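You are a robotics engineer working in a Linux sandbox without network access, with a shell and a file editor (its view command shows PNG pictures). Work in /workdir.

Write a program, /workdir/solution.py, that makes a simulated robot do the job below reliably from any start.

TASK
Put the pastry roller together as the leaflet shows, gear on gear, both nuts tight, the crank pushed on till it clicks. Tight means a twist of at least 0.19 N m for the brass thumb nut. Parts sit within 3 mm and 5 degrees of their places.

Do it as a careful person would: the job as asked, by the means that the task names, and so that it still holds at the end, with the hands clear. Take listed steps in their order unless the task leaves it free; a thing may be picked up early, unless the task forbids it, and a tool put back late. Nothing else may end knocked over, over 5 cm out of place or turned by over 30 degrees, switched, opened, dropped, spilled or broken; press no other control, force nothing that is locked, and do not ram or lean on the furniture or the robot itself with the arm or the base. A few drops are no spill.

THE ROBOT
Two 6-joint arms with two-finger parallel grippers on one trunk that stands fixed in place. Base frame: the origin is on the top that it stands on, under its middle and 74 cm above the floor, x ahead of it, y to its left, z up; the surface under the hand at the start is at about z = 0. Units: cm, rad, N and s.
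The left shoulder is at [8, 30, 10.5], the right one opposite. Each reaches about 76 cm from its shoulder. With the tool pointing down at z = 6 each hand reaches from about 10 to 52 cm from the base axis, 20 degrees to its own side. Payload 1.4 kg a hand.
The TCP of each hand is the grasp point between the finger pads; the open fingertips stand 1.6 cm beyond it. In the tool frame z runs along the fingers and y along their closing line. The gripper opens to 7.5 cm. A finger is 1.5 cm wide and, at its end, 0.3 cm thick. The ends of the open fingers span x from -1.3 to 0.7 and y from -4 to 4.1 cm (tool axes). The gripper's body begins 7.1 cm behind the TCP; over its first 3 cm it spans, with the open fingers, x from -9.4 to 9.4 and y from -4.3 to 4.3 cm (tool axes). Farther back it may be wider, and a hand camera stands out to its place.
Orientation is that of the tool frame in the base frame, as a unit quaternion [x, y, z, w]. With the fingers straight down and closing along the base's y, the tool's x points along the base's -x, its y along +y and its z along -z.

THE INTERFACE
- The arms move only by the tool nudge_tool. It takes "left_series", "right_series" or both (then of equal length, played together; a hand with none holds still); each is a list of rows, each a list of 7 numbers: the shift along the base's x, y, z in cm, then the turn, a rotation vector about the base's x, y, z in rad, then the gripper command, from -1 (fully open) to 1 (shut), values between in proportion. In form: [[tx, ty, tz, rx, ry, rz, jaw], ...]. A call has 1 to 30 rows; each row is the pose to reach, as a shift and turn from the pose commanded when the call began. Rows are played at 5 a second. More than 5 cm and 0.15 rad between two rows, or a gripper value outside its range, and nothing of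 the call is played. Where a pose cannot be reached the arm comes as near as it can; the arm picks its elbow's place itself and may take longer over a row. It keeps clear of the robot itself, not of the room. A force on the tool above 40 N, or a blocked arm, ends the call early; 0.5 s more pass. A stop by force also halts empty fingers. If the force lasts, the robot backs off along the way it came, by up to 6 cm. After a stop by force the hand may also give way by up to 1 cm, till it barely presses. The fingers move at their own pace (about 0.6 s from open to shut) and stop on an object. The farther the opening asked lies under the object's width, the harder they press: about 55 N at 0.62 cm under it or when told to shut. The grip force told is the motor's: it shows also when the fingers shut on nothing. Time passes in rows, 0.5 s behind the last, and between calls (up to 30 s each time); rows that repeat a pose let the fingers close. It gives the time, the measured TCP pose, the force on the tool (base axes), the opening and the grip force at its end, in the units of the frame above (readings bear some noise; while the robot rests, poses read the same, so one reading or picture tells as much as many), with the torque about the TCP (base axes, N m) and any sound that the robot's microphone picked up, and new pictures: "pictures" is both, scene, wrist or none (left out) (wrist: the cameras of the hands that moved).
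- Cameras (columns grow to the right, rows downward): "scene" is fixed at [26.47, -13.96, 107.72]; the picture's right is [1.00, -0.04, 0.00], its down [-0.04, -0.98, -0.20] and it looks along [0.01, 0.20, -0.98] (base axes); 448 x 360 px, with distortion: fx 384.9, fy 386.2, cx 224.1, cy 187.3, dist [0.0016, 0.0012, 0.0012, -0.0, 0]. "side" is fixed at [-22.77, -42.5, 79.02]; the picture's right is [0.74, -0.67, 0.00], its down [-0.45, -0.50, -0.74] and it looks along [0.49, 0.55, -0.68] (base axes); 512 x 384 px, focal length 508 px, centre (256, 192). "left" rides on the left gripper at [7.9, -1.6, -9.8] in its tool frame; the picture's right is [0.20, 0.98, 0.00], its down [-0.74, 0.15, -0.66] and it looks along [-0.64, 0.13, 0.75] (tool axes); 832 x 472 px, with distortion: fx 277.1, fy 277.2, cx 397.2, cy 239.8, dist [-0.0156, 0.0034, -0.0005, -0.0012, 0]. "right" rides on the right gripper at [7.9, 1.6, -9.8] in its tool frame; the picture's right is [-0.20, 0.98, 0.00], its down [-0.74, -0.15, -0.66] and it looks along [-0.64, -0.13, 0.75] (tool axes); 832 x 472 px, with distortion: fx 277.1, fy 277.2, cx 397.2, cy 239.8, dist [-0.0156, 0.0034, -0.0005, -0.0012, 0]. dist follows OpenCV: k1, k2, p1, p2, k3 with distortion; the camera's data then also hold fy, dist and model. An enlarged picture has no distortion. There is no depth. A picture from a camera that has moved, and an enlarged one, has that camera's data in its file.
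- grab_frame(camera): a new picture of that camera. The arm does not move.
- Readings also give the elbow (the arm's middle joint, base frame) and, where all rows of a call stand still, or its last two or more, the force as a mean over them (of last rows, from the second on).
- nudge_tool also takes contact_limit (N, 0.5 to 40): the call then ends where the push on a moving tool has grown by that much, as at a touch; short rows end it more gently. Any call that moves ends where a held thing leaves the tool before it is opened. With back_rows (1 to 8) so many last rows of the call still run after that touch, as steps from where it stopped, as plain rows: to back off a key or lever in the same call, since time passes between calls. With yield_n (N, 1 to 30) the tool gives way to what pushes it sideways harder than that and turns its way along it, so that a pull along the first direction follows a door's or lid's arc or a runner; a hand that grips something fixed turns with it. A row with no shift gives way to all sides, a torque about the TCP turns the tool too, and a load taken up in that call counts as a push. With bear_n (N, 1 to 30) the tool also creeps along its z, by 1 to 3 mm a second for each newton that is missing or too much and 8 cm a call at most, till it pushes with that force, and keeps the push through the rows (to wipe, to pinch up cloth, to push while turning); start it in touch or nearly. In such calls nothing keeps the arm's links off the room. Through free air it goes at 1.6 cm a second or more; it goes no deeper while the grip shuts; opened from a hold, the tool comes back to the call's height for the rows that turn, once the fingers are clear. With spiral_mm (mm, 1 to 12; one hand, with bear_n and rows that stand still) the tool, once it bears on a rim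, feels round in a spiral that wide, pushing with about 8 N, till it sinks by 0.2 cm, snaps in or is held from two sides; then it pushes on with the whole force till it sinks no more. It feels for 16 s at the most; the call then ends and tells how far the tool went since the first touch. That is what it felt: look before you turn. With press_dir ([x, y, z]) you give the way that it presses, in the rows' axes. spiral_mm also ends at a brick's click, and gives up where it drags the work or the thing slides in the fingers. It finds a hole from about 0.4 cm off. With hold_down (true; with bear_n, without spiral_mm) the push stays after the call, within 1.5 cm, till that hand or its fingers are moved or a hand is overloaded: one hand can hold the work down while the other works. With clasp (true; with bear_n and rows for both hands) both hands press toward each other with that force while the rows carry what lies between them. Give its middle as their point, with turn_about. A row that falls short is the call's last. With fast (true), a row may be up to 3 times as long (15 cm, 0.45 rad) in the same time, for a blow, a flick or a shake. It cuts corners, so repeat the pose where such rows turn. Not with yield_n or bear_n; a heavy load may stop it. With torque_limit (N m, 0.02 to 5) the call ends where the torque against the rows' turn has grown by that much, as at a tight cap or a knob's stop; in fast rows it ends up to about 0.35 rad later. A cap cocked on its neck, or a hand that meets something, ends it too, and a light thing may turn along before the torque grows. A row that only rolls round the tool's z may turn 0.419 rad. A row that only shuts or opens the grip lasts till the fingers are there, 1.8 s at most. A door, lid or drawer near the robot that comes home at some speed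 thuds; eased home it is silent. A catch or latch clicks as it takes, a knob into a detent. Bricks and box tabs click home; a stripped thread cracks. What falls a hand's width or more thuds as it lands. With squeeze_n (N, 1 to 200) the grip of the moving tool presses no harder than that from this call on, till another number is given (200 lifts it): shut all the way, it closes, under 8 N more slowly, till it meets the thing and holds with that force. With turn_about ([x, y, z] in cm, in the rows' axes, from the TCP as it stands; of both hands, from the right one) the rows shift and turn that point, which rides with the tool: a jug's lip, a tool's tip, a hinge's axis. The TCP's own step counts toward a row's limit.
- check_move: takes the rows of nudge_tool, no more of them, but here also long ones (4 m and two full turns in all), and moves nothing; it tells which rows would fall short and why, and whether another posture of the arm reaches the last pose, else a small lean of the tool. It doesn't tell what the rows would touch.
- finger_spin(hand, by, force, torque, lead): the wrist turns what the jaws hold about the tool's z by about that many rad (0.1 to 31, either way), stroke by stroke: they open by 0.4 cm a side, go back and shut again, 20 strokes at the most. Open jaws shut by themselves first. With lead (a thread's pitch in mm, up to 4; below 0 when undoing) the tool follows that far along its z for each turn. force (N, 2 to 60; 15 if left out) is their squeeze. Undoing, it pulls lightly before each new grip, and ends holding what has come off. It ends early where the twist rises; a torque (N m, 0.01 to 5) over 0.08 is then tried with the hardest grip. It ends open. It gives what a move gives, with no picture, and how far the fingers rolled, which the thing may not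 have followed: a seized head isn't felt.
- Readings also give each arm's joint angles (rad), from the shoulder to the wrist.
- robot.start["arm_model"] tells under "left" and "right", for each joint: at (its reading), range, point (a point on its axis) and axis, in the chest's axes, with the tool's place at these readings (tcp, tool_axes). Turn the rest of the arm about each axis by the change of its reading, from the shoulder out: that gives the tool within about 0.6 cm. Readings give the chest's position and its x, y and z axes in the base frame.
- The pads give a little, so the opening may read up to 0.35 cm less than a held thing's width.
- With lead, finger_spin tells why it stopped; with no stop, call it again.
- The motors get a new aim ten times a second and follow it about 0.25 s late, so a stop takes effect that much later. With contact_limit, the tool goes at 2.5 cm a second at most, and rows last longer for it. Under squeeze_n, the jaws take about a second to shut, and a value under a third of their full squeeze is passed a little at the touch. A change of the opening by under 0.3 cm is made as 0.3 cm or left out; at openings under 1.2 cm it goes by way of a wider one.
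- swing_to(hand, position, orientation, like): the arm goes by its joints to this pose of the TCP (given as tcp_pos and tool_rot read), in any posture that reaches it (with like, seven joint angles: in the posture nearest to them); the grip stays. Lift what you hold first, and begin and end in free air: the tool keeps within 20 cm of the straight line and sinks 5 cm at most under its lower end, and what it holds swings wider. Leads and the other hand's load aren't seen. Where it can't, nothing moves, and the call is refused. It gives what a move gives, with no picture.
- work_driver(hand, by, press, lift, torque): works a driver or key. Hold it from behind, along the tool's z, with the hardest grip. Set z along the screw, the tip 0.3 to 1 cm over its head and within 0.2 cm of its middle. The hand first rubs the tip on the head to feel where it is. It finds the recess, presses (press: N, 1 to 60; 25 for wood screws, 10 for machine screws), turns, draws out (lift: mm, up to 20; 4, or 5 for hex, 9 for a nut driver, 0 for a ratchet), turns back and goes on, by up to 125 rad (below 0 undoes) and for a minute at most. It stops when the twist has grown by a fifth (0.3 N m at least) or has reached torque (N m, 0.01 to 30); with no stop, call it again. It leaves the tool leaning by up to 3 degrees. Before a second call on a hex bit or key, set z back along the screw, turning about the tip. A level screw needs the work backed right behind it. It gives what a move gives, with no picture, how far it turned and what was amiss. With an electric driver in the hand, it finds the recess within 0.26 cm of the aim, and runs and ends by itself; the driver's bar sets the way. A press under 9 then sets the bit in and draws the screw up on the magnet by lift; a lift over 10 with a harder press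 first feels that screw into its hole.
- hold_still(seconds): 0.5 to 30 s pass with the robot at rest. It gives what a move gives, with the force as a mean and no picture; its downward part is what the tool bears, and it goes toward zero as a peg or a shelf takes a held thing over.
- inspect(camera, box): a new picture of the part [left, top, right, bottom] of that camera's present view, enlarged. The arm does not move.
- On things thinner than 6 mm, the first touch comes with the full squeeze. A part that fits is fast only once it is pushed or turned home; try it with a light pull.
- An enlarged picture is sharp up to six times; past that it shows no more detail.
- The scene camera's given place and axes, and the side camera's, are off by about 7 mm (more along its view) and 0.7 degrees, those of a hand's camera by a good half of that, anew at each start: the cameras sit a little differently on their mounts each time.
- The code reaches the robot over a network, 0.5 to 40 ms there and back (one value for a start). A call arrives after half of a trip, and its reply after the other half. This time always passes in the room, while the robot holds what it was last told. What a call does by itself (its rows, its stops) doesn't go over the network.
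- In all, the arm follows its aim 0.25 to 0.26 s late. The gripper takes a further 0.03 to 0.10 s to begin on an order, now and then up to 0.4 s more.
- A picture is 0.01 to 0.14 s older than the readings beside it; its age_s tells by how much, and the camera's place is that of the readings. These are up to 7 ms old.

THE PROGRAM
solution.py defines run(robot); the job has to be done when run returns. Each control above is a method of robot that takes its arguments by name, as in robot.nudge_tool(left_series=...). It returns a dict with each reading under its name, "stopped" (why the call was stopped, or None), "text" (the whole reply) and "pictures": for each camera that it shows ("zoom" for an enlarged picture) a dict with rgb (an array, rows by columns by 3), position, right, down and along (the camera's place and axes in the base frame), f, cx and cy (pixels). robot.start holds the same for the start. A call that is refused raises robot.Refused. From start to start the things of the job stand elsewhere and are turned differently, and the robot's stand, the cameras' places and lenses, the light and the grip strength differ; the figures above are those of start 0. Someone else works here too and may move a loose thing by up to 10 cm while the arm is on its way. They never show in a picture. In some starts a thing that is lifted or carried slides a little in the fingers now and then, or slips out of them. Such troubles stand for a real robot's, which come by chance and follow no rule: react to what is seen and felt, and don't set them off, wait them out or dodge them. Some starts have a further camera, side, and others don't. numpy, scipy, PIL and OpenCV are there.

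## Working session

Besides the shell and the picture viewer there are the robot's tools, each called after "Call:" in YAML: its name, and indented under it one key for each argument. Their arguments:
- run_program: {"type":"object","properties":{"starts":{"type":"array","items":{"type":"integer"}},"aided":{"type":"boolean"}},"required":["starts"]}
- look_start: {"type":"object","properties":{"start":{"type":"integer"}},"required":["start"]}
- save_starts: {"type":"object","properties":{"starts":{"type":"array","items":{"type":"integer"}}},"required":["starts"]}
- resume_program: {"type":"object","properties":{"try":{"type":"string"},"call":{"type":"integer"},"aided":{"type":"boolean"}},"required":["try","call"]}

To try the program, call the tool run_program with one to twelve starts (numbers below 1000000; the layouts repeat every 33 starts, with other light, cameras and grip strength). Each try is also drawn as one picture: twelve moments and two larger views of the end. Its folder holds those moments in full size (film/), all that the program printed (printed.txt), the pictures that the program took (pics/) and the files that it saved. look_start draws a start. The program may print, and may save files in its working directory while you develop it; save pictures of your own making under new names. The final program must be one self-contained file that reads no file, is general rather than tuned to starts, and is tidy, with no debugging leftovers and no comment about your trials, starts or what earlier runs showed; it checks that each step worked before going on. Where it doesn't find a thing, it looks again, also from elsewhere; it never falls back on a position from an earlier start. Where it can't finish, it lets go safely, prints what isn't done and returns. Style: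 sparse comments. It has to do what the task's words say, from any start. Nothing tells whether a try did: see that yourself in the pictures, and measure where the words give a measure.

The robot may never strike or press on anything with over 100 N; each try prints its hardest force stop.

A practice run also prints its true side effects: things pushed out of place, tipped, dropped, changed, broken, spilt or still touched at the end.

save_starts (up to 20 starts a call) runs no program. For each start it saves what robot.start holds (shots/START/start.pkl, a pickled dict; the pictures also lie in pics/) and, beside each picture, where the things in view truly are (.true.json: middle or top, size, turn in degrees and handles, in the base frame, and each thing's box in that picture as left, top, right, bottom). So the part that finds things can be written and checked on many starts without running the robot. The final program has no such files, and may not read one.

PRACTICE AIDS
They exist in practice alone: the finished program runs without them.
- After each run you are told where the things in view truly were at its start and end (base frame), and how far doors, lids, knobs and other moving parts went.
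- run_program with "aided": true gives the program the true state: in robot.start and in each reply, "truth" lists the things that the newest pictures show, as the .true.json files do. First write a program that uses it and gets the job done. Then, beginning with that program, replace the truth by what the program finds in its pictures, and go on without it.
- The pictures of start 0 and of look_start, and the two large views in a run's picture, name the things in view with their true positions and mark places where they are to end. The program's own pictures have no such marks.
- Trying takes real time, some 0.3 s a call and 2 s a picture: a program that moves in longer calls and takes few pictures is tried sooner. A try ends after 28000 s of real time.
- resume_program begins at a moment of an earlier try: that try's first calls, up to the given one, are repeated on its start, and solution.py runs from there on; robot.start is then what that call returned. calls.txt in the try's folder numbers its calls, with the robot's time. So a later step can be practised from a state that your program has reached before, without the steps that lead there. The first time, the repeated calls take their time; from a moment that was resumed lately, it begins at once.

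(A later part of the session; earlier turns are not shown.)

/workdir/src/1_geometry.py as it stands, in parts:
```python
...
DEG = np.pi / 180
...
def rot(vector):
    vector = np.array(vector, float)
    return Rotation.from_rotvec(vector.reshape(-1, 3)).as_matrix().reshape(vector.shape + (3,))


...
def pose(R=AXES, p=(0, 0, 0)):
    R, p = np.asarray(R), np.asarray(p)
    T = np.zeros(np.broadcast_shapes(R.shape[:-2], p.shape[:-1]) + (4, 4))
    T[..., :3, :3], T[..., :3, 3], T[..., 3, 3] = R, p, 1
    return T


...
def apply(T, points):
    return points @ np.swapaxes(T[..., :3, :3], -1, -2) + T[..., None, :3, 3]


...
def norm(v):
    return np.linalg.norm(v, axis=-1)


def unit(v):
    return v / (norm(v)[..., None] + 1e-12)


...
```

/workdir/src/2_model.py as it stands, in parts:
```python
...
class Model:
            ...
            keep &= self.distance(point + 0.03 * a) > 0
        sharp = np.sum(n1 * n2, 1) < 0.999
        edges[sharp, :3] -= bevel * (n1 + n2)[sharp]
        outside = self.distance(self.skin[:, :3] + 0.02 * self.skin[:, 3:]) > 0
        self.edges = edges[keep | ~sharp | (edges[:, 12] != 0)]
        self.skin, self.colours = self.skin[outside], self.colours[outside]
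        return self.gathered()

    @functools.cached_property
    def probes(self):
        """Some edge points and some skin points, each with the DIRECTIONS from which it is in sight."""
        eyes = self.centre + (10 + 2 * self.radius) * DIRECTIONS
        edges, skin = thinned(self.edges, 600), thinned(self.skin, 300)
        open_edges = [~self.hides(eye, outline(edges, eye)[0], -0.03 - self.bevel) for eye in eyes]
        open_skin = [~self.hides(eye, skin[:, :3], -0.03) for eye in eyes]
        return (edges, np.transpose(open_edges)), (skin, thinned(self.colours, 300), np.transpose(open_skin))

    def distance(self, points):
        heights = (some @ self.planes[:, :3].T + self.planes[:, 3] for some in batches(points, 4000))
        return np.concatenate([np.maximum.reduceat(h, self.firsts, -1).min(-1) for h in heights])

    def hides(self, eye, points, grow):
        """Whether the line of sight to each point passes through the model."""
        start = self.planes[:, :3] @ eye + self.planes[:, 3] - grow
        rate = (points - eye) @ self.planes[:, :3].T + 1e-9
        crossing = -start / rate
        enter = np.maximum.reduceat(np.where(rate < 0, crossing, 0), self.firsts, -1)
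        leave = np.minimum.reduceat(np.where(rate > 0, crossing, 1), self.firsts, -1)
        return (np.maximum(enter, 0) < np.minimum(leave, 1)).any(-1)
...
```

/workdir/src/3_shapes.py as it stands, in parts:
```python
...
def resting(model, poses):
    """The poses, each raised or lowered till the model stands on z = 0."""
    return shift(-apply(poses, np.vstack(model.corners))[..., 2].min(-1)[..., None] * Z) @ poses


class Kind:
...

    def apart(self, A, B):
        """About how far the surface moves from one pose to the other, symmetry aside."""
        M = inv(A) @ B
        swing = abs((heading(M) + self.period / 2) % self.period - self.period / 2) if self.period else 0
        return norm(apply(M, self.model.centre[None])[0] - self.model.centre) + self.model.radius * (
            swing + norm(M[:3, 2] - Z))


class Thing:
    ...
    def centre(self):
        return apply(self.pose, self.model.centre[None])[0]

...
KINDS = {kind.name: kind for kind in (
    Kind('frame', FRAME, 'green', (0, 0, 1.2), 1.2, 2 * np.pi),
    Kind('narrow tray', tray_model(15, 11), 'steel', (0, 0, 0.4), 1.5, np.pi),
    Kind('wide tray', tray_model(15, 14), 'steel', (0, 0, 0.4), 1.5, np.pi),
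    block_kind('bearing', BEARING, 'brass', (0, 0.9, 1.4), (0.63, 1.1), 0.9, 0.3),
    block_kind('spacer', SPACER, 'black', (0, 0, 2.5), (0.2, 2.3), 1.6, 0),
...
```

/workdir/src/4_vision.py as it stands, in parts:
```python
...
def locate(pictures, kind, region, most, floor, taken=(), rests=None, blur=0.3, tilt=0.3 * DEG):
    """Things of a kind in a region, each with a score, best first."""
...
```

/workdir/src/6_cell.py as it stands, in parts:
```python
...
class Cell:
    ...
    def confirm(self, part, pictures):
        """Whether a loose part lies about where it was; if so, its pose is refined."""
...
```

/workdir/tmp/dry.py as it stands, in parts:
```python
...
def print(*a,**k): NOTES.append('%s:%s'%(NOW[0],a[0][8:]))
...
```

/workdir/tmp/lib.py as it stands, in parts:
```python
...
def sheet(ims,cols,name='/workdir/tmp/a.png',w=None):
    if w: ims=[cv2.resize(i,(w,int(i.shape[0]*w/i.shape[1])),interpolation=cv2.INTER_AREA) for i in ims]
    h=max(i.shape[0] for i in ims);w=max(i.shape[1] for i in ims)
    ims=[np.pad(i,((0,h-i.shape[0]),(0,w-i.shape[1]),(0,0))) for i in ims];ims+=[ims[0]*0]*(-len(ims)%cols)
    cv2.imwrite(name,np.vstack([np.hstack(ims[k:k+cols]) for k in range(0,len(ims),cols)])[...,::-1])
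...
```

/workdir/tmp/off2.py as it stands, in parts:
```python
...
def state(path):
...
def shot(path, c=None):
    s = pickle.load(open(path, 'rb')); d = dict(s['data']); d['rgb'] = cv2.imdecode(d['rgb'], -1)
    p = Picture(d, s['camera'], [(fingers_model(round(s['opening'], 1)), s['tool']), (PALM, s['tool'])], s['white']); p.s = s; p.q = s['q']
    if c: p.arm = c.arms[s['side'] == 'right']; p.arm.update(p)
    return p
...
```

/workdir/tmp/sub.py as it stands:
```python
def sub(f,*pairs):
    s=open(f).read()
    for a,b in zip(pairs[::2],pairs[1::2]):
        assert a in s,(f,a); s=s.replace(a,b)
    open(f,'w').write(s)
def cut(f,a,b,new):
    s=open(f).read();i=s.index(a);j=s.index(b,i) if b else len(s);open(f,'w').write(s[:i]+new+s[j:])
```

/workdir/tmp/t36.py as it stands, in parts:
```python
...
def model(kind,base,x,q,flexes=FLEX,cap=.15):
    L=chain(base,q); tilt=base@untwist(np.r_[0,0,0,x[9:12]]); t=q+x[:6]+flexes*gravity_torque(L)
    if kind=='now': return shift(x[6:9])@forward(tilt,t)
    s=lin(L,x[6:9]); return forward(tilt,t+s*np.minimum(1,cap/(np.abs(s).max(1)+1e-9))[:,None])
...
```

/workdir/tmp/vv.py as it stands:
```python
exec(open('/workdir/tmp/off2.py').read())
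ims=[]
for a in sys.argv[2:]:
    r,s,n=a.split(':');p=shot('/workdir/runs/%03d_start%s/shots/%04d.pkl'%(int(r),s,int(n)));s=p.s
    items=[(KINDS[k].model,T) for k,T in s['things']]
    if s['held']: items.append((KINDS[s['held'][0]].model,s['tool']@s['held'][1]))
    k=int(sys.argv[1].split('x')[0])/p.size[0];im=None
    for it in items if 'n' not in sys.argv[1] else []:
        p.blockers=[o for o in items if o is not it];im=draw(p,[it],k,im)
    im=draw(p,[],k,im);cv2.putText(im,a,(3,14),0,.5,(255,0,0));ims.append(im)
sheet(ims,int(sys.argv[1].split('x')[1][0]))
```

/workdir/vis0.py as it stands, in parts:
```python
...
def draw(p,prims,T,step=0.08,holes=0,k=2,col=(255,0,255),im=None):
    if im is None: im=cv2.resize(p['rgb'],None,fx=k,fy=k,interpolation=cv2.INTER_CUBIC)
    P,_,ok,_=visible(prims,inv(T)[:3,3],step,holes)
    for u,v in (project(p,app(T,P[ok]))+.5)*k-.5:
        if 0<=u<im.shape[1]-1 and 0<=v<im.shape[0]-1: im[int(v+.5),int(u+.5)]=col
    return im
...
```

Call:
run_program:
  starts: [341,330,331,332]

```text
start 341: the program ran to its end; ended at 2631 s after 764 calls; force stops 0; side effects: none; picture: runs/046_start341/film.png
truly, at the start (base frame, cm): dough roller frame middle [34.9, 9.3, 7.8], turned -59.0 degrees; brass bearing middle [23.3, 43.1, 1.3], turned -91.0 degrees; brass bearing middle [30.1, 42.9, 1.3], turned -91.0 degrees; spacer block middle [23.1, 36.7, 2.3], turned -91.0 degrees; spacer block middle [29.9, 36.5, 2.3], turned -91.0 degrees; pressure block middle [23.0, 30.3, 1.1], turned -91.0 degrees; pressure block middle [29.8, 30.1, 1.1], turned -91.0 degrees; long-axle roller middle [29.4, -20.6, 2.3], turned -177.0 degrees; short-axle roller middle [22.4, -20.0, 2.3], turned -174.0 degrees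; feed table middle [42.1, -14.3, 4.2], turned 101.0 degrees; cheek cap middle [40.8, 42.8, 1.0], turned -91.0 degrees; cheek cap middle [40.7, 37.0, 1.0], turned -91.0 degrees; crank middle [39.7, -27.3, 1.5], turned 5.0 degrees; brass thumb nut middle [37.0, 30.3, 1.2], turned -91.0 degrees; brass thumb nut middle [43.5, 30.2, 1.2], turned -91.0 degrees; grey tray middle [33.6, 36.4, 0.6], turned -91.0 degrees
truly, at the end (base frame, cm): dough roller frame middle [26.3, 7.1, 7.8], turned 28.0 degrees; brass bearing middle [23.3, 43.1, 1.3], turned -91.0 degrees; brass bearing middle [35.6, 30.6, 2.0], turned -21.0 degrees; spacer block middle [23.1, 36.7, 2.3], turned -91.0 degrees; spacer block middle [27.6, 38.6, 2.3], turned -86.0 degrees; pressure block middle [23.0, 30.3, 1.1], turned -91.0 degrees; pressure block middle [29.8, 30.1, 1.1], turned -91.0 degrees; long-axle roller middle [29.4, -20.6, 2.3], turned -174.0 degrees; short-axle roller middle [22.4, -20.0, 2.3], turned -175.0 degrees; feed table middle [28.2, 3.5, 5.3], turned 28.0 degrees; cheek cap middle [40.8, 42.8, 1.0], turned -91.0 degrees; cheek cap middle [40.7, 37.0, 1.0], turned -91.0 degrees; crank middle [39.7, -27.3, 1.5], turned 5.0 degrees; brass thumb nut middle [37.9, 30.0, 1.2], turned -99.0 degrees; brass thumb nut middle [43.5, 30.2, 1.2], turned -91.0 degrees; yellow t-shirt middle [21.2, -50.0, 2.1], its own corners (two of the hem, then the upper outer ends) [[16.1, -52.3, 0.3], [21.6, -49.4, 0.2], [24.4, -56.2, 0.1], [16.8, -38.5, 0.1]], the middle of its top edge [25.8, -46.5, 0.2], 22% lying open
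Mishap: the bearing slipped from the fingers.
Mishap: the bearing was not found again.
Mishap: the bearing is not where it was.
Mishap: the bearing was not found again.
Mishap: the bearing is not where it was.
Mishap: the bearing is not where it was.
Mishap: the bearing is not where it was.
Mishap: the bearing was not found again.
Mishap: the fingers did not close on the bearing.
Mishap: the bearing is not where it was.
Stopped: too many mishaps. Not mounted: bearing, bearing, long roller, spacer, spacer, short roller, pressure block, pressure block, cap, cap, nut, nut, crank.

start 330: the program ran to its end; ended at 1566 s after 695 calls; force stops 0; side effects: none; picture: runs/046_start330/film.png
truly, at the start (base frame, cm): dough roller frame middle [37.4, 11.5, 7.8], turned -179.0 degrees; brass bearing middle [24.0, 43.4, 1.3], turned -90.0 degrees; brass bearing middle [30.8, 43.4, 1.3], turned -90.0 degrees; spacer block middle [24.0, 37.0, 2.3], turned -90.0 degrees; spacer block middle [30.8, 37.0, 2.3], turned -90.0 degrees; pressure block middle [24.0, 30.6, 1.1], turned -90.0 degrees; pressure block middle [30.8, 30.6, 1.1], turned -90.0 degrees; long-axle roller middle [30.3, -18.1, 2.3], turned 172.0 degrees; short-axle roller middle [23.5, -15.9, 2.3], turned 171.0 degrees; feed table middle [41.5, -14.1, 4.2], turned -98.0 degrees; cheek cap middle [41.5, 43.6, 1.0], turned -90.0 degrees; cheek cap middle [41.5, 37.8, 1.0], turned -90.0 degrees; crank middle [38.8, -26.9, 1.5], turned -8.0 degrees; brass thumb nut middle [38.0, 31.0, 1.2], turned -90.0 degrees; brass thumb nut middle [44.5, 31.0, 1.2], turned -90.0 degrees; grey tray middle [34.5, 37.0, 0.6], turned -90.0 degrees
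truly, at the end (base frame, cm): dough roller frame middle [30.0, 11.8, 7.8], turned 68.0 degrees; brass bearing middle [25.0, 4.6, 7.1], turned -112.0 degrees; brass bearing middle [31.3, 20.4, 7.1], turned -112.0 degrees; spacer block middle [31.3, 20.4, 9.9], turned 68.0 degrees; spacer block middle [24.9, 4.6, 9.9], turned -112.0 degrees; pressure block middle [31.3, 20.5, 12.5], turned 68.0 degrees; pressure block middle [24.9, 4.7, 12.5], turned -112.0 degrees; long-axle roller middle [28.4, 13.0, 7.4], turned -22.0 degrees; short-axle roller middle [27.9, 12.0, 11.2], turned -22.0 degrees; feed table middle [33.7, 10.3, 5.3], turned -112.0 degrees; cheek cap middle [31.3, 20.4, 13.8], turned -111.0 degrees; cheek cap middle [24.9, 4.6, 13.8], turned -112.0 degrees; crank middle [33.4, 25.7, 5.2], turned 159.0 degrees; brass thumb nut middle [22.7, 5.6, 15.1], turned -86.0 degrees; brass thumb nut middle [29.0, 21.4, 15.1], turned 155.0 degrees; yellow t-shirt middle [21.2, -50.0, 2.2], its own corners (two of the hem, then the upper outer ends) [[16.1, -52.3, 0.3], [21.6, -49.4, 0.2], [24.4, -56.2, 0.1], [16.8, -38.5, 0.2]], the middle of its top edge [25.7, -46.5, 0.2], 22% lying open
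The pastry roller is put together.

start 331: the program ran to its end; ended at 1388 s after 635 calls; force stops 0; side effects: none; picture: runs/046_start331/film.png
truly, at the start (base frame, cm): dough roller frame middle [36.3, 10.4, 7.8], turned -46.0 degrees; brass bearing middle [23.3, 44.5, 1.3], turned -91.0 degrees; brass bearing middle [30.1, 44.3, 1.3], turned -91.0 degrees; spacer block middle [23.2, 38.1, 2.3], turned -91.0 degrees; spacer block middle [30.0, 37.9, 2.3], turned -91.0 degrees; pressure block middle [23.0, 31.7, 1.1], turned -91.0 degrees; pressure block middle [29.8, 31.5, 1.1], turned -91.0 degrees; long-axle roller middle [31.6, -21.5, 2.3], turned 179.0 degrees; short-axle roller middle [24.6, -20.4, 2.3], turned -179.0 degrees; feed table middle [42.0, -18.2, 4.2], turned -48.0 degrees; cheek cap middle [40.8, 44.2, 1.0], turned -91.0 degrees; cheek cap middle [40.7, 38.5, 1.0], turned -91.0 degrees; crank middle [41.4, -28.9, 1.5], turned 1.0 degrees; brass thumb nut middle [37.0, 31.7, 1.2], turned -91.0 degrees; brass thumb nut middle [43.5, 31.6, 1.2], turned -91.0 degrees; grey tray middle [33.7, 37.8, 0.6], turned -91.0 degrees
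truly, at the end (base frame, cm): dough roller frame middle [19.0, 5.3, 7.8], turned 10.0 degrees; brass bearing middle [27.0, 8.7, 7.1], turned -170.0 degrees; brass bearing middle [10.3, 5.7, 7.1], turned -170.0 degrees; spacer block middle [27.0, 8.7, 9.9], turned 10.0 degrees; spacer block middle [10.3, 5.8, 9.9], turned -170.0 degrees; pressure block middle [27.0, 8.7, 12.5], turned -170.0 degrees; pressure block middle [10.3, 5.8, 12.5], turned -170.0 degrees; long-axle roller middle [19.2, 7.3, 7.4], turned -80.0 degrees; short-axle roller middle [18.2, 7.2, 11.2], turned 100.0 degrees; feed table middle [19.8, 1.4, 5.3], turned 10.0 degrees; cheek cap middle [27.0, 8.8, 13.8], turned -169.0 degrees; cheek cap middle [10.3, 5.8, 13.8], turned -170.0 degrees; crank middle [32.6, 9.9, 5.2], turned 100.0 degrees; brass thumb nut middle [26.6, 11.2, 15.1], turned -96.0 degrees; brass thumb nut middle [9.9, 8.2, 15.1], turned -155.0 degrees; yellow t-shirt middle [21.2, -50.0, 2.2], its own corners (two of the hem, then the upper outer ends) [[16.1, -52.3, 0.3], [21.6, -49.4, 0.2], [24.4, -56.2, 0.1], [16.8, -38.5, 0.2]], the middle of its top edge [25.7, -46.5, 0.2], 22% lying open
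The pastry roller is put together.

start 332: the program ran to its end; ended at 1379 s after 604 calls; force stops 0; side effects: none; picture: runs/046_start332/film.png
truly, at the start (base frame, cm): dough roller frame middle [28.1, 9.4, 7.8], turned 47.0 degrees; brass bearing middle [23.8, 42.5, 1.3], turned -90.0 degrees; brass bearing middle [30.6, 42.5, 1.3], turned -90.0 degrees; spacer block middle [23.8, 36.1, 2.3], turned -90.0 degrees; spacer block middle [30.6, 36.1, 2.3], turned -90.0 degrees; pressure block middle [23.8, 29.7, 1.1], turned -90.0 degrees; pressure block middle [30.6, 29.7, 1.1], turned -90.0 degrees; long-axle roller middle [31.6, -21.9, 2.3], turned -179.0 degrees; short-axle roller middle [24.6, -21.0, 2.3], turned -177.0 degrees; feed table middle [42.7, -16.8, 4.2], turned -59.0 degrees; cheek cap middle [41.3, 42.7, 1.0], turned -90.0 degrees; cheek cap middle [41.3, 36.9, 1.0], turned -90.0 degrees; crank middle [41.7, -29.0, 1.5], turned 3.0 degrees; brass thumb nut middle [37.8, 30.1, 1.2], turned -90.0 degrees; brass thumb nut middle [44.3, 30.1, 1.2], turned -90.0 degrees; grey tray middle [34.3, 36.1, 0.6], turned -90.0 degrees
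truly, at the end (base frame, cm): dough roller frame middle [28.1, 9.4, 7.8], turned 47.0 degrees; brass bearing middle [20.9, 4.4, 7.1], turned -132.0 degrees; brass bearing middle [32.4, 17.0, 7.1], turned -132.0 degrees; spacer block middle [32.4, 17.0, 9.9], turned 48.0 degrees; spacer block middle [20.9, 4.4, 9.9], turned -132.0 degrees; pressure block middle [32.4, 17.0, 12.5], turned -132.0 degrees; pressure block middle [20.9, 4.5, 12.5], turned -132.0 degrees; long-axle roller middle [27.0, 11.1, 7.4], turned -42.0 degrees; short-axle roller middle [26.2, 10.3, 11.2], turned -43.0 degrees; feed table middle [31.1, 6.7, 5.3], turned 47.0 degrees; cheek cap middle [20.8, 4.5, 13.8], turned -132.0 degrees; cheek cap middle [32.3, 17.0, 13.8], turned -132.0 degrees; crank middle [36.1, 21.3, 5.2], turned 138.0 degrees; brass thumb nut middle [19.0, 6.2, 15.1], turned 96.0 degrees; brass thumb nut middle [30.5, 18.7, 15.1], turned -142.0 degrees; yellow t-shirt middle [21.2, -50.0, 2.2], its own corners (two of the hem, then the upper outer ends) [[16.1, -52.3, 0.3], [21.6, -49.4, 0.2], [24.4, -56.2, 0.1], [16.8, -38.5, 0.2]], the middle of its top edge [25.7, -46.5, 0.2], 22% lying open
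Mishap: the cap is not where it was.
Mishap: no hand can bring the cap to its place.
The pastry roller is put together.
```

```bash
cd /workdir; grep -c " ok " tmp/d1.txt tmp/d2.txt; grep -h "FAIL\|Error" tmp/d1.txt tmp/d2.txt | cut -c1-200; grep "found bearing\|PRINT\|confirm bearing\|RIGHT\|FETCH\|gripped" runs/046_start341/log.txt | sed 's/array//g' | tr -s ' ' | cut -c1-175 | sed -n '7,20p'; ls runs/046_start341/shots | awk '$1+0>140 && $1+0<200' | tr '\n' ' '
```

```text
tmp/d1.txt:119
tmp/d2.txt:98
455 FAIL [31. 11.] 67 28s 8:no hand can bring the pressure block to its place. x2; 8:the pressure block could not be set straight. x1; 8:no hand can bring the pressure block to its place. x1; 8:the pr
680 FAIL [ 22. -17.] -40 40s 0:close ['line', 'pick'] 0.5 1.0 x1; 3:no hand can bring the long roller to its place. x9
694 FAIL [22.  2.] 18 14s 6:there is no place to lay the short roller. x9
[167 455s 576] gripped 2.65 [ 0.1 0.01 -0. ]
[170 460s 583] PRINT Mishap: the bearing slipped from the fingers.
[185 494s 624] found bearing [(([35.51, 30.6 , 1.39]), ([-0., 0., 1.]), 0.89), (([35.51, 30.61, 1.38]), ([-0., -0., 1.]), 0.89), (([35.6 , 30.57, 1.42]), ([-0., 0., 1.]), 0.88
[191 521s 649] found bearing [(([35.65, 30.22, 2.05]), ([-0.1, 1. , 0. ]), 0.72), (([36.04, 30.57, 1.75]), ([-1. , -0.1, 0. ]), 0.71), (([36.04, 30.57, 1.78]), ([-1. , -0.1, 0
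[195 534s 668] found bearing [(([35.13, 30.75, 1.95]), ([-1., -0., -0.]), 1.03), (([35.16, 30.89, 1.55]), ([ 0., 1., -0.]), 0.9), (([35.24, 31.09, 1.77]), ([-0., 1., -0.]), 0.
[200 553s 688] found bearing [(([35.67, 30.6 , 1.83]), ([-0.3, 0.1, -1. ]), 0.7), (([36.15, 30.39, 1.81]), ([-1. , -0.1, -0.1]), 0.69), (([35.86, 30.22, 1.99]), ([0. , 1. , 0.
[204 567s 704] found bearing [(([35.54, 30.97, 2.02]), ([-0., 1., 0.]), 0.84), (([35.01, 30.87, 2. ]), ([-0., 1., -0.]), 0.83), (([35.52, 30.35, 1.92]), ([-0., 1., 0.]), 0.82)
[210 586s 729] found bearing [(([35.85, 30.68, 1.63]), ([ 0., -0., 1.]), 0.83), (([36.09, 30.86, 1.87]), ([-1., 0., 0.]), 0.79), (([35.78, 30.75, 1.06]), ([-0., 0., -1.]), 0.7
[215 605s 748] found bearing [(([12.19, 21.1 , 0.74]), ([ 0., 0., -1.]), 0.45), (([13.02, 19.47, 1.64]), ([-0., 1., -0.]), 0.44), (([29.95, 20.13, 0.92]), ([ 0., -0., 1.]), 0.
[220 626s 772] found bearing [(([36.54, 16.55, 1.75]), ([-0., 1., -0.]), 0.57), (([31.47, 16.11, 3.21]), ([-1. , -0. , 0.1]), 0.53), (([37.36, 21.74, 0.92]), ([0., 0., 1.]), 0
[225 640s 791] found bearing [(([33.83, 49.3 , 1.54]), ([-0., 1., -0.]), 0.47), (([32.41, 49.33, 1.6 ]), ([-0., 1., -0.]), 0.46), (([27.49, 49.44, 1.62]), ([ 0., 1., -0.]), 0.
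[229 655s 813] found bearing [(([43.5 , 66.69, 0.79]), ([ 0., 0., -1.]), 0.41), (([38.88, 65.6 , 0.72]), ([-0., 0., -1.]), 0.39), (([39.12, 59.03, 1.26]), ([-1., -0., -0.]), 0
[235 680s 843] found bearing [(([ 17.37, -15.23, 1.41]), ([-1., -0., -0.]), 0.67), (([ 17.52, -17.14, 1.34]), ([-1., -0., -0.]), 0.66), (([ 16.95, -14.82, 1.02]), ([-0., -0., 
[239 697s 867] found bearing [(([30.11, -7.68, 1.95]), ([-0.1, 1. , -0. ]), 0.74), (([31.03, -7.8 , 1.07]), ([-0., -0., -1.]), 0.63), (([31.03, -7.8 , 1.09]), ([-0., 0., -1.])
0141.pkl 0144.pkl 0147.pkl 0151.pkl 0152.pkl 0154.pkl 0162.pkl 0165.pkl 0168.pkl 0177.pkl 0183.pkl 0185.pkl 0188.pkl 0191.pkl 0193.pkl 0195.pkl 0198.pkl 
```

```bash
cd /workdir && python tmp/vv.py 400x3n 46:341:185 46:341:188 46:341:191 46:341:198 46:341:200 46:341:210
```

```text
(no output)
```

View /workdir/tmp/a.png

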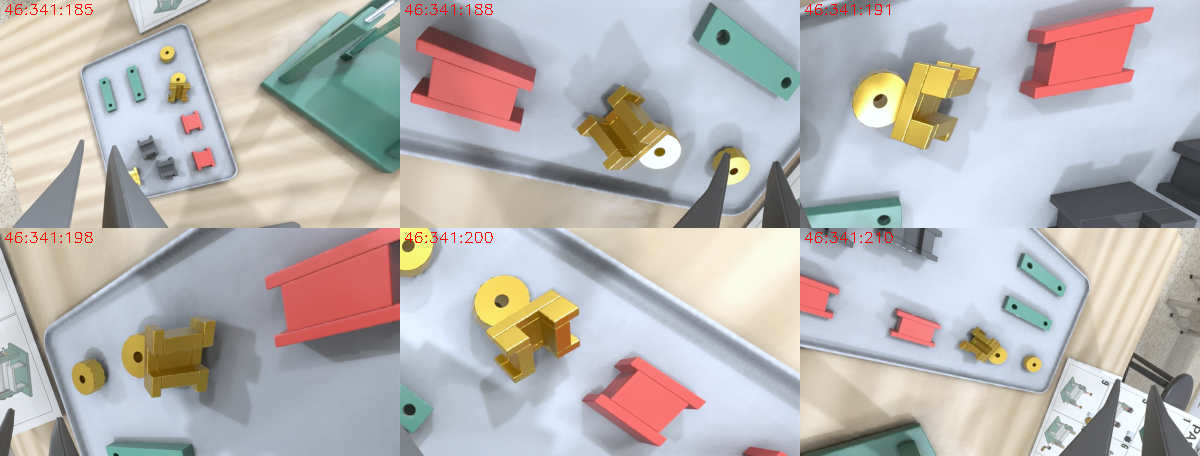

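```bash
cd /workdir && grep -n "DIRECTIONS =" -B1 -A2 src/*.py; grep -n "def spokes" -A5 src/*.py; cd tmp; cp -r ../src src_bak13; cat > ed.py <<'EOF'
from sub import *
f='../src/3_shapes.py'
sub(f,'''    def apart(self, A, B):
''','''    @functools.cached_property
    def leans(self):
        """Evenly spread ways in which it can lie when propped up by something low."""
        ups = unit(np.random.default_rng(0).normal(size=(600, 3)))
        poses, kept = resting(self.model, pose(rot(unit(np.cross(ups, Z)) * np.arccos(ups[:, 2:])))), []
        heights, mirror = apply(poses, self.model.centre[None])[:, 0, 2], [-1, -1, 1] if self.period <= np.pi else 1
        for i in np.flatnonzero(heights < heights.min() + 2.5):
            if np.all(np.minimum(norm(ups[kept] - ups[i]), norm(ups[kept] - ups[i] * mirror)) > 0.35):
                kept.append(i)
        return poses[kept]

    def apart(self, A, B):
''')
EOF
python ed.py; cd ..; cat > tmp/t43.py <<'EOF'
exec(open('/workdir/tmp/off2.py').read())
say=lambda *a:0
print({k.name:len(k.leans) for k in list(KINDS.values())[3:]})
d='/workdir/runs/046_start341/'; c=state(d+'state_171.pkl'); p=[p for p in c.parts if p.lost][0]; k=p.kind
for pair,r in (((188,191),3),((198,200),3),((183,185),13),((202,204),13)):
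    try: pics=[shot(d+'shots/%04d.pkl'%n,c) for n in pair]
    except Exception as e: print(e); continue
    region=np.array([35.5,30.6])[:,None]+[-r,r]; t0=time.time()
    th=locate(pics,k,region,10,c.floor,[q for q in c.parts if not q.lost],k.leans,blur=.2 if r<5 else .3,tilt=10*DEG)
    print(pair,'%.0fs'%(time.time()-t0),[(t.centre.round(1),t.pose[2,:3].round(1),round(float(t.score),2)) for t in th[:4]])
EOF
OMP_NUM_THREADS=1 python tmp/t43.py | sed 's/array//g' | tr -s ' '
```

```text
src/2_model.py-4-
src/2_model.py:5:DIRECTIONS = unit(np.array([p for p in itertools.product(np.linspace(-1, 1, 6), repeat=3) if np.abs(p).max() == 1]))
src/2_model.py-6-
src/2_model.py-7-
src/2_model.py:124:def spokes(axis, n):
src/2_model.py-125-    first = unit(np.cross(axis, AXES[np.argmin(np.abs(axis))]))
src/2_model.py-126-    return rot(np.outer(np.arange(n) * 2 * np.pi / n, axis)) @ first
src/2_model.py-127-
src/2_model.py-128-
src/2_model.py-129-def outline(edges, eyes, contour=False):
{'bearing': 31, 'spacer': 31, 'pressure block': 31, 'long roller': 22, 'short roller': 24, 'feed table': 11, 'cap': 22, 'nut': 31, 'crank': 46}
(188, 191) 3s [(([35.1, 31.3, 2.5]), ([ 0.5, 0.8, -0.2]), 0.58)]
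(198, 200) 3s [(([35.3, 31.2, 2.1]), ([0.1, 1. , 0.1]), 0.72), (([35.4, 31.1, 2.6]), ([-0.3, -1. , 0.1]), 0.64), (([35.2, 30.4, 2.5]), ([-0.3, 0.9, 0.3]), 0.54), (([35.3, 29.9, 2.5]), ([ 0.9, -0.4, 0.3]), 0.46)]
(183, 185) 9s [(([35.1, 30.9, 2. ]), ([ 0.2, 1. , -0.1]), 1.0), (([35.1, 30.9, 2.1]), ([ 0.2, 1. , -0.1]), 1.0), (([35. , 31. , 2.6]), ([ 0.2, 1. , -0.1]), 0.99), (([35.1, 30.9, 2.1]), ([ 0.2, 1. , -0.1]), 0.99)]
(202, 204) 3s [(([35.1, 30.9, 2.2]), ([-1. , 0.2, -0. ]), 0.84), (([35.1, 30.8, 2.2]), ([-1. , 0.2, -0. ]), 0.84), (([35.3, 30.9, 2.2]), ([ 1. , -0.2, -0.1]), 0.84), (([35.1, 31.4, 2.1]), ([ 0.2, 1. , -0.1]), 0.8)]
```

```bash
cd /workdir && cat > tmp/t44.py <<'EOF'
exec(open('/workdir/tmp/off2.py').read())
say=lambda *a:0
d='/workdir/runs/046_start341/'; c=state(d+'state_171.pkl'); p=[p for p in c.parts if p.lost][0]; k=p.kind
print([(q.kind.name,q.centre) for q in c.parts if q.kind.name=='nut'])
ims=[]
for pair in ((188,191),(198,200)):
    pics=[shot(d+'shots/%04d.pkl'%n,c) for n in pair]; region=np.array([35.5,30.6])[:,None]+[-3,3]
    for P in (pics,pics[:1],pics[1:]):
        th=locate(P,k,region,12,c.floor,[],k.leans,blur=.2,tilt=10*DEG)
        print(pair,len(P),[(t.centre.round(1),t.pose[2,:3].round(1),round(float(t.score),2)) for t in th[:3]])
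        if len(P)==1: ims.append(draw(P[0],[(k.model,th[0].pose)]+[(q.model,q.pose) for q in c.parts if not q.lost],600/P[0].size[0]))
sheet(ims,2)
EOF
OMP_NUM_THREADS=1 python tmp/t44.py | sed 's/array//g' | tr -s ' '
```

```text
[('nut', ([43.572, 30.31 , 1.202])), ('nut', ([37.039, 30.465, 1.202]))]
(188, 191) 2 [(([35.7, 30.6, 1.8]), ([-0.8, 0. , 0.6]), 1.22), (([35.6, 30.6, 1.8]), ([-0.8, 0. , 0.6]), 1.2), (([35.6, 30.7, 1.7]), ([-0.7, -0. , 0.7]), 1.18)]
(188, 191) 1 [(([35.6, 30.8, 2.1]), ([-0.8, -0. , 0.6]), 1.49), (([35.6, 30.8, 2.1]), ([ 0.8, -0. , -0.6]), 1.31), (([35.6, 30.8, 2.1]), ([ 0.8, -0. , -0.6]), 1.31)]
(188, 191) 1 [(([36.1, 30.1, 2.3]), ([ 0.1, 1. , -0.2]), 1.32), (([36.1, 30.2, 2. ]), ([ 0.2, 1. , -0.2]), 1.32), (([36.1, 30.1, 2.2]), ([-0.1, 1. , 0.2]), 1.27)]
(198, 200) 2 [(([35.7, 30.6, 1.9]), ([-0.8, 0. , 0.6]), 1.13), (([35.7, 30.6, 2. ]), ([-0.8, 0. , -0.6]), 1.03), (([35.9, 30.7, 1.5]), ([-0.4, 0.1, -0.9]), 0.81)]
(198, 200) 1 [(([34.9, 30.9, 2.8]), ([-0.3, -0.8, -0.4]), 1.02), (([36.1, 30.5, 2.7]), ([-0.7, 0.5, -0.5]), 0.98), (([35.8, 30.7, 2.5]), ([ 0.5, -0.7, 0.4]), 0.93)]
(198, 200) 1 [(([35.4, 30.7, 2.1]), ([ 0. , -0.7, -0.7]), 1.04), (([37.5, 30.6, 2.7]), ([-0.1, 1. , -0.2]), 1.03), (([37.6, 30.4, 2.1]), ([0. , 1. , 0.2]), 1.0)]
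```

View /workdir/tmp/a.png

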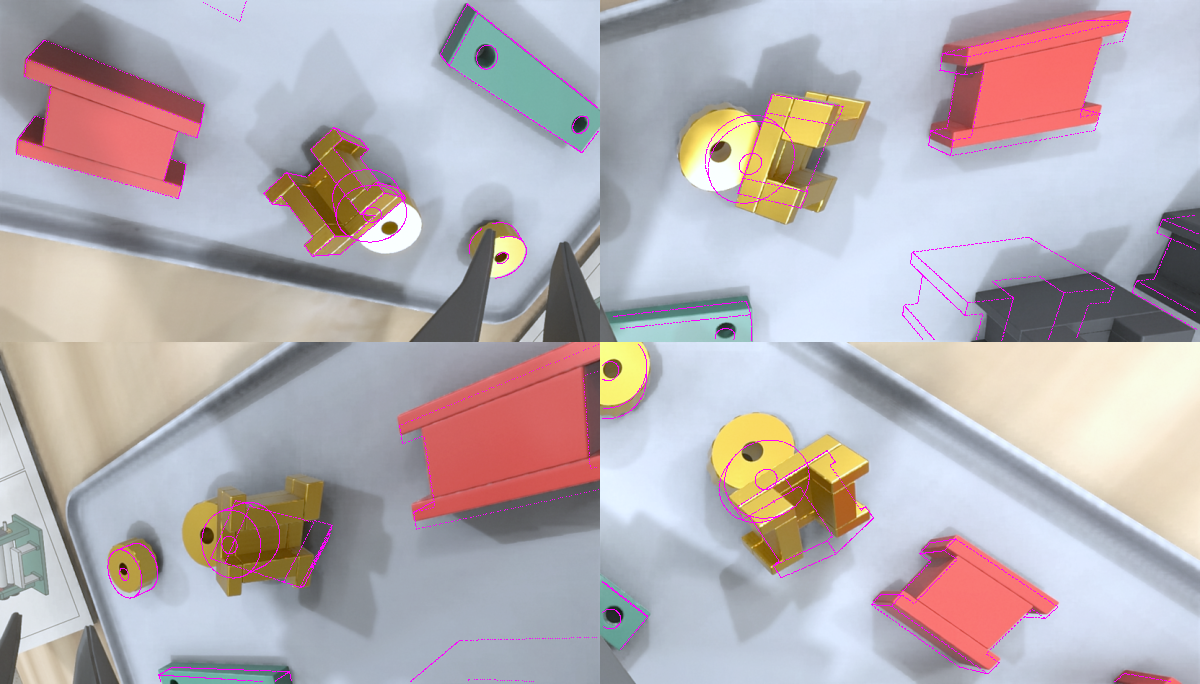

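```bash
cd /workdir && grep "confirm nut" runs/046_start341/log.txt | head -4 | tr -s ' '; cat > tmp/t45.py <<'EOF'
exec(open('/workdir/tmp/off2.py').read())
say=lambda *a:print('   ',*a) if a[0]=='confirm' else 0
d='/workdir/runs/046_start341/'
for pair in ((188,191),(198,200)):
    c=state(d+'state_171.pkl'); p=[p for p in c.parts if p.lost][0]; k=p.kind
    pics=[shot(d+'shots/%04d.pkl'%n,c) for n in pair]; region=np.array([35.5,30.6])[:,None]+[-3,3]
    nut=min([q for q in c.parts if q.kind.name=='nut'],key=lambda q:q.centre[0])
    f=lambda th:[(t.centre.round(1),t.pose[2,:3].round(1),round(float(t.score),2)) for t in th[:2]]
    c.confirm(nut,pics); print(nut.lost,nut.centre)
    print('all taken',f(locate(pics,k,region,12,c.floor,[q for q in c.parts if not q.lost],k.leans,.2,10*DEG)))
    nut.pose[:2,3]=37.9,30.1; nut.lost=False
    print('true nut',f(locate(pics,k,region,12,c.floor,[q for q in c.parts if not q.lost],k.leans,.2,10*DEG)))
    for name,xy in (('nut',(35,30.6)),('bearing',(43.5,30.2)),('bearing',(39.5,30)),('crank',(40,37)),('spacer',(33,27)),('spacer',(35,30))):
        K=KINDS[name]; print('neg',name,f(locate(pics,K,np.array(xy)[:,None]+[-1.5,1.5],12,c.floor,[],K.leans,.2,10*DEG))[:1])
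EOF
OMP_NUM_THREADS=1 python tmp/t45.py | sed 's/array//g' | tr -s ' '
```

```text
[185 494s 619] confirm nut 0.45 0.81 [ 0.66 -0.8 -0.01 0. -0. -0. ]
[195 534s 664] confirm nut 0.51 0.8 [ 0.01 -0.08 -0.06 0. -0. -0. ]
[210 586s 723] confirm nut 0.56 1.11 [ 0.08 -0.01 -0.23 -0. -0. 0.02]
[210 586s 724] confirm nut 0.45 0.82 [ 0.12 0.17 -0.14 -0. 0. 0.01]
 confirm nut 0.41 0.77 [ 0.617 -0.767 -0.278 0.001 -0.004 -0.011]
False [37.879 29.956 0.922]
all taken [(([35.6, 30.6, 1.8]), ([-0.8, -0. , -0.6]), 1.12), (([35.6, 30.6, 1.8]), ([-0.8, -0. , -0.6]), 1.11)]
true nut [(([35.7, 30.6, 1.8]), ([-0.8, 0. , 0.6]), 1.2), (([35.6, 30.6, 1.8]), ([-0.8, -0. , -0.6]), 1.11)]
neg nut [(([35.8, 30.1, 1.5]), ([-0.5, 0.1, 0.8]), 0.91)]
neg bearing [(([43.6, 30.3, 2.6]), ([0.7, 0.7, 0. ]), 0.7)]
neg bearing [(([37. , 30.4, 1.8]), ([-0.1, -0.3, -0.9]), 0.7)]
neg crank [(([38.8, 40. , 2.5]), ([-0.1, -0.2, 1. ]), 1.1)]
neg spacer [(([33.7, 26.1, 3.7]), ([ 0.6, -0.8, -0.1]), 0.65)]
neg spacer [(([37.1, 30.1, 1.7]), ([-1. , -0. , 0.2]), 0.53)]
 confirm nut 0.33 0.75 [ 0.679 -0.796 -0.127 0.006 -0.009 -0.039]
False [37.945 29.945 1.072]
all taken [(([35.7, 30.6, 1.9]), ([-0.8, -0. , 0.7]), 1.2), (([35.7, 30.6, 1.9]), ([-0.8, 0. , 0.6]), 1.14)]
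true nut [(([35.7, 30.6, 1.9]), ([-0.8, -0. , 0.7]), 1.19), (([35.7, 30.6, 1.9]), ([-0.8, -0. , 0.6]), 1.14)]
neg nut [(([35.1, 29.5, 1.8]), ([-0.4, 0.9, 0.1]), 0.96)]
neg bearing [(([43.9, 30.2, 2.3]), ([ 0. , -0.6, 0.8]), 0.79)]
neg bearing [(([36.1, 30.3, 2.5]), ([ 0.8, -0.6, 0.2]), 0.72)]
neg crank [(([36.8, 33.8, 2.2]), ([-0.4, 0.7, -0.6]), 0.62)]
neg spacer [(([32.1, 25.3, 3.2]), ([-0.5, -0.8, 0.3]), 0.76)]
neg spacer [(([36.7, 30.5, 1.8]), ([-0.9, -0.1, 0.3]), 0.57)]
```

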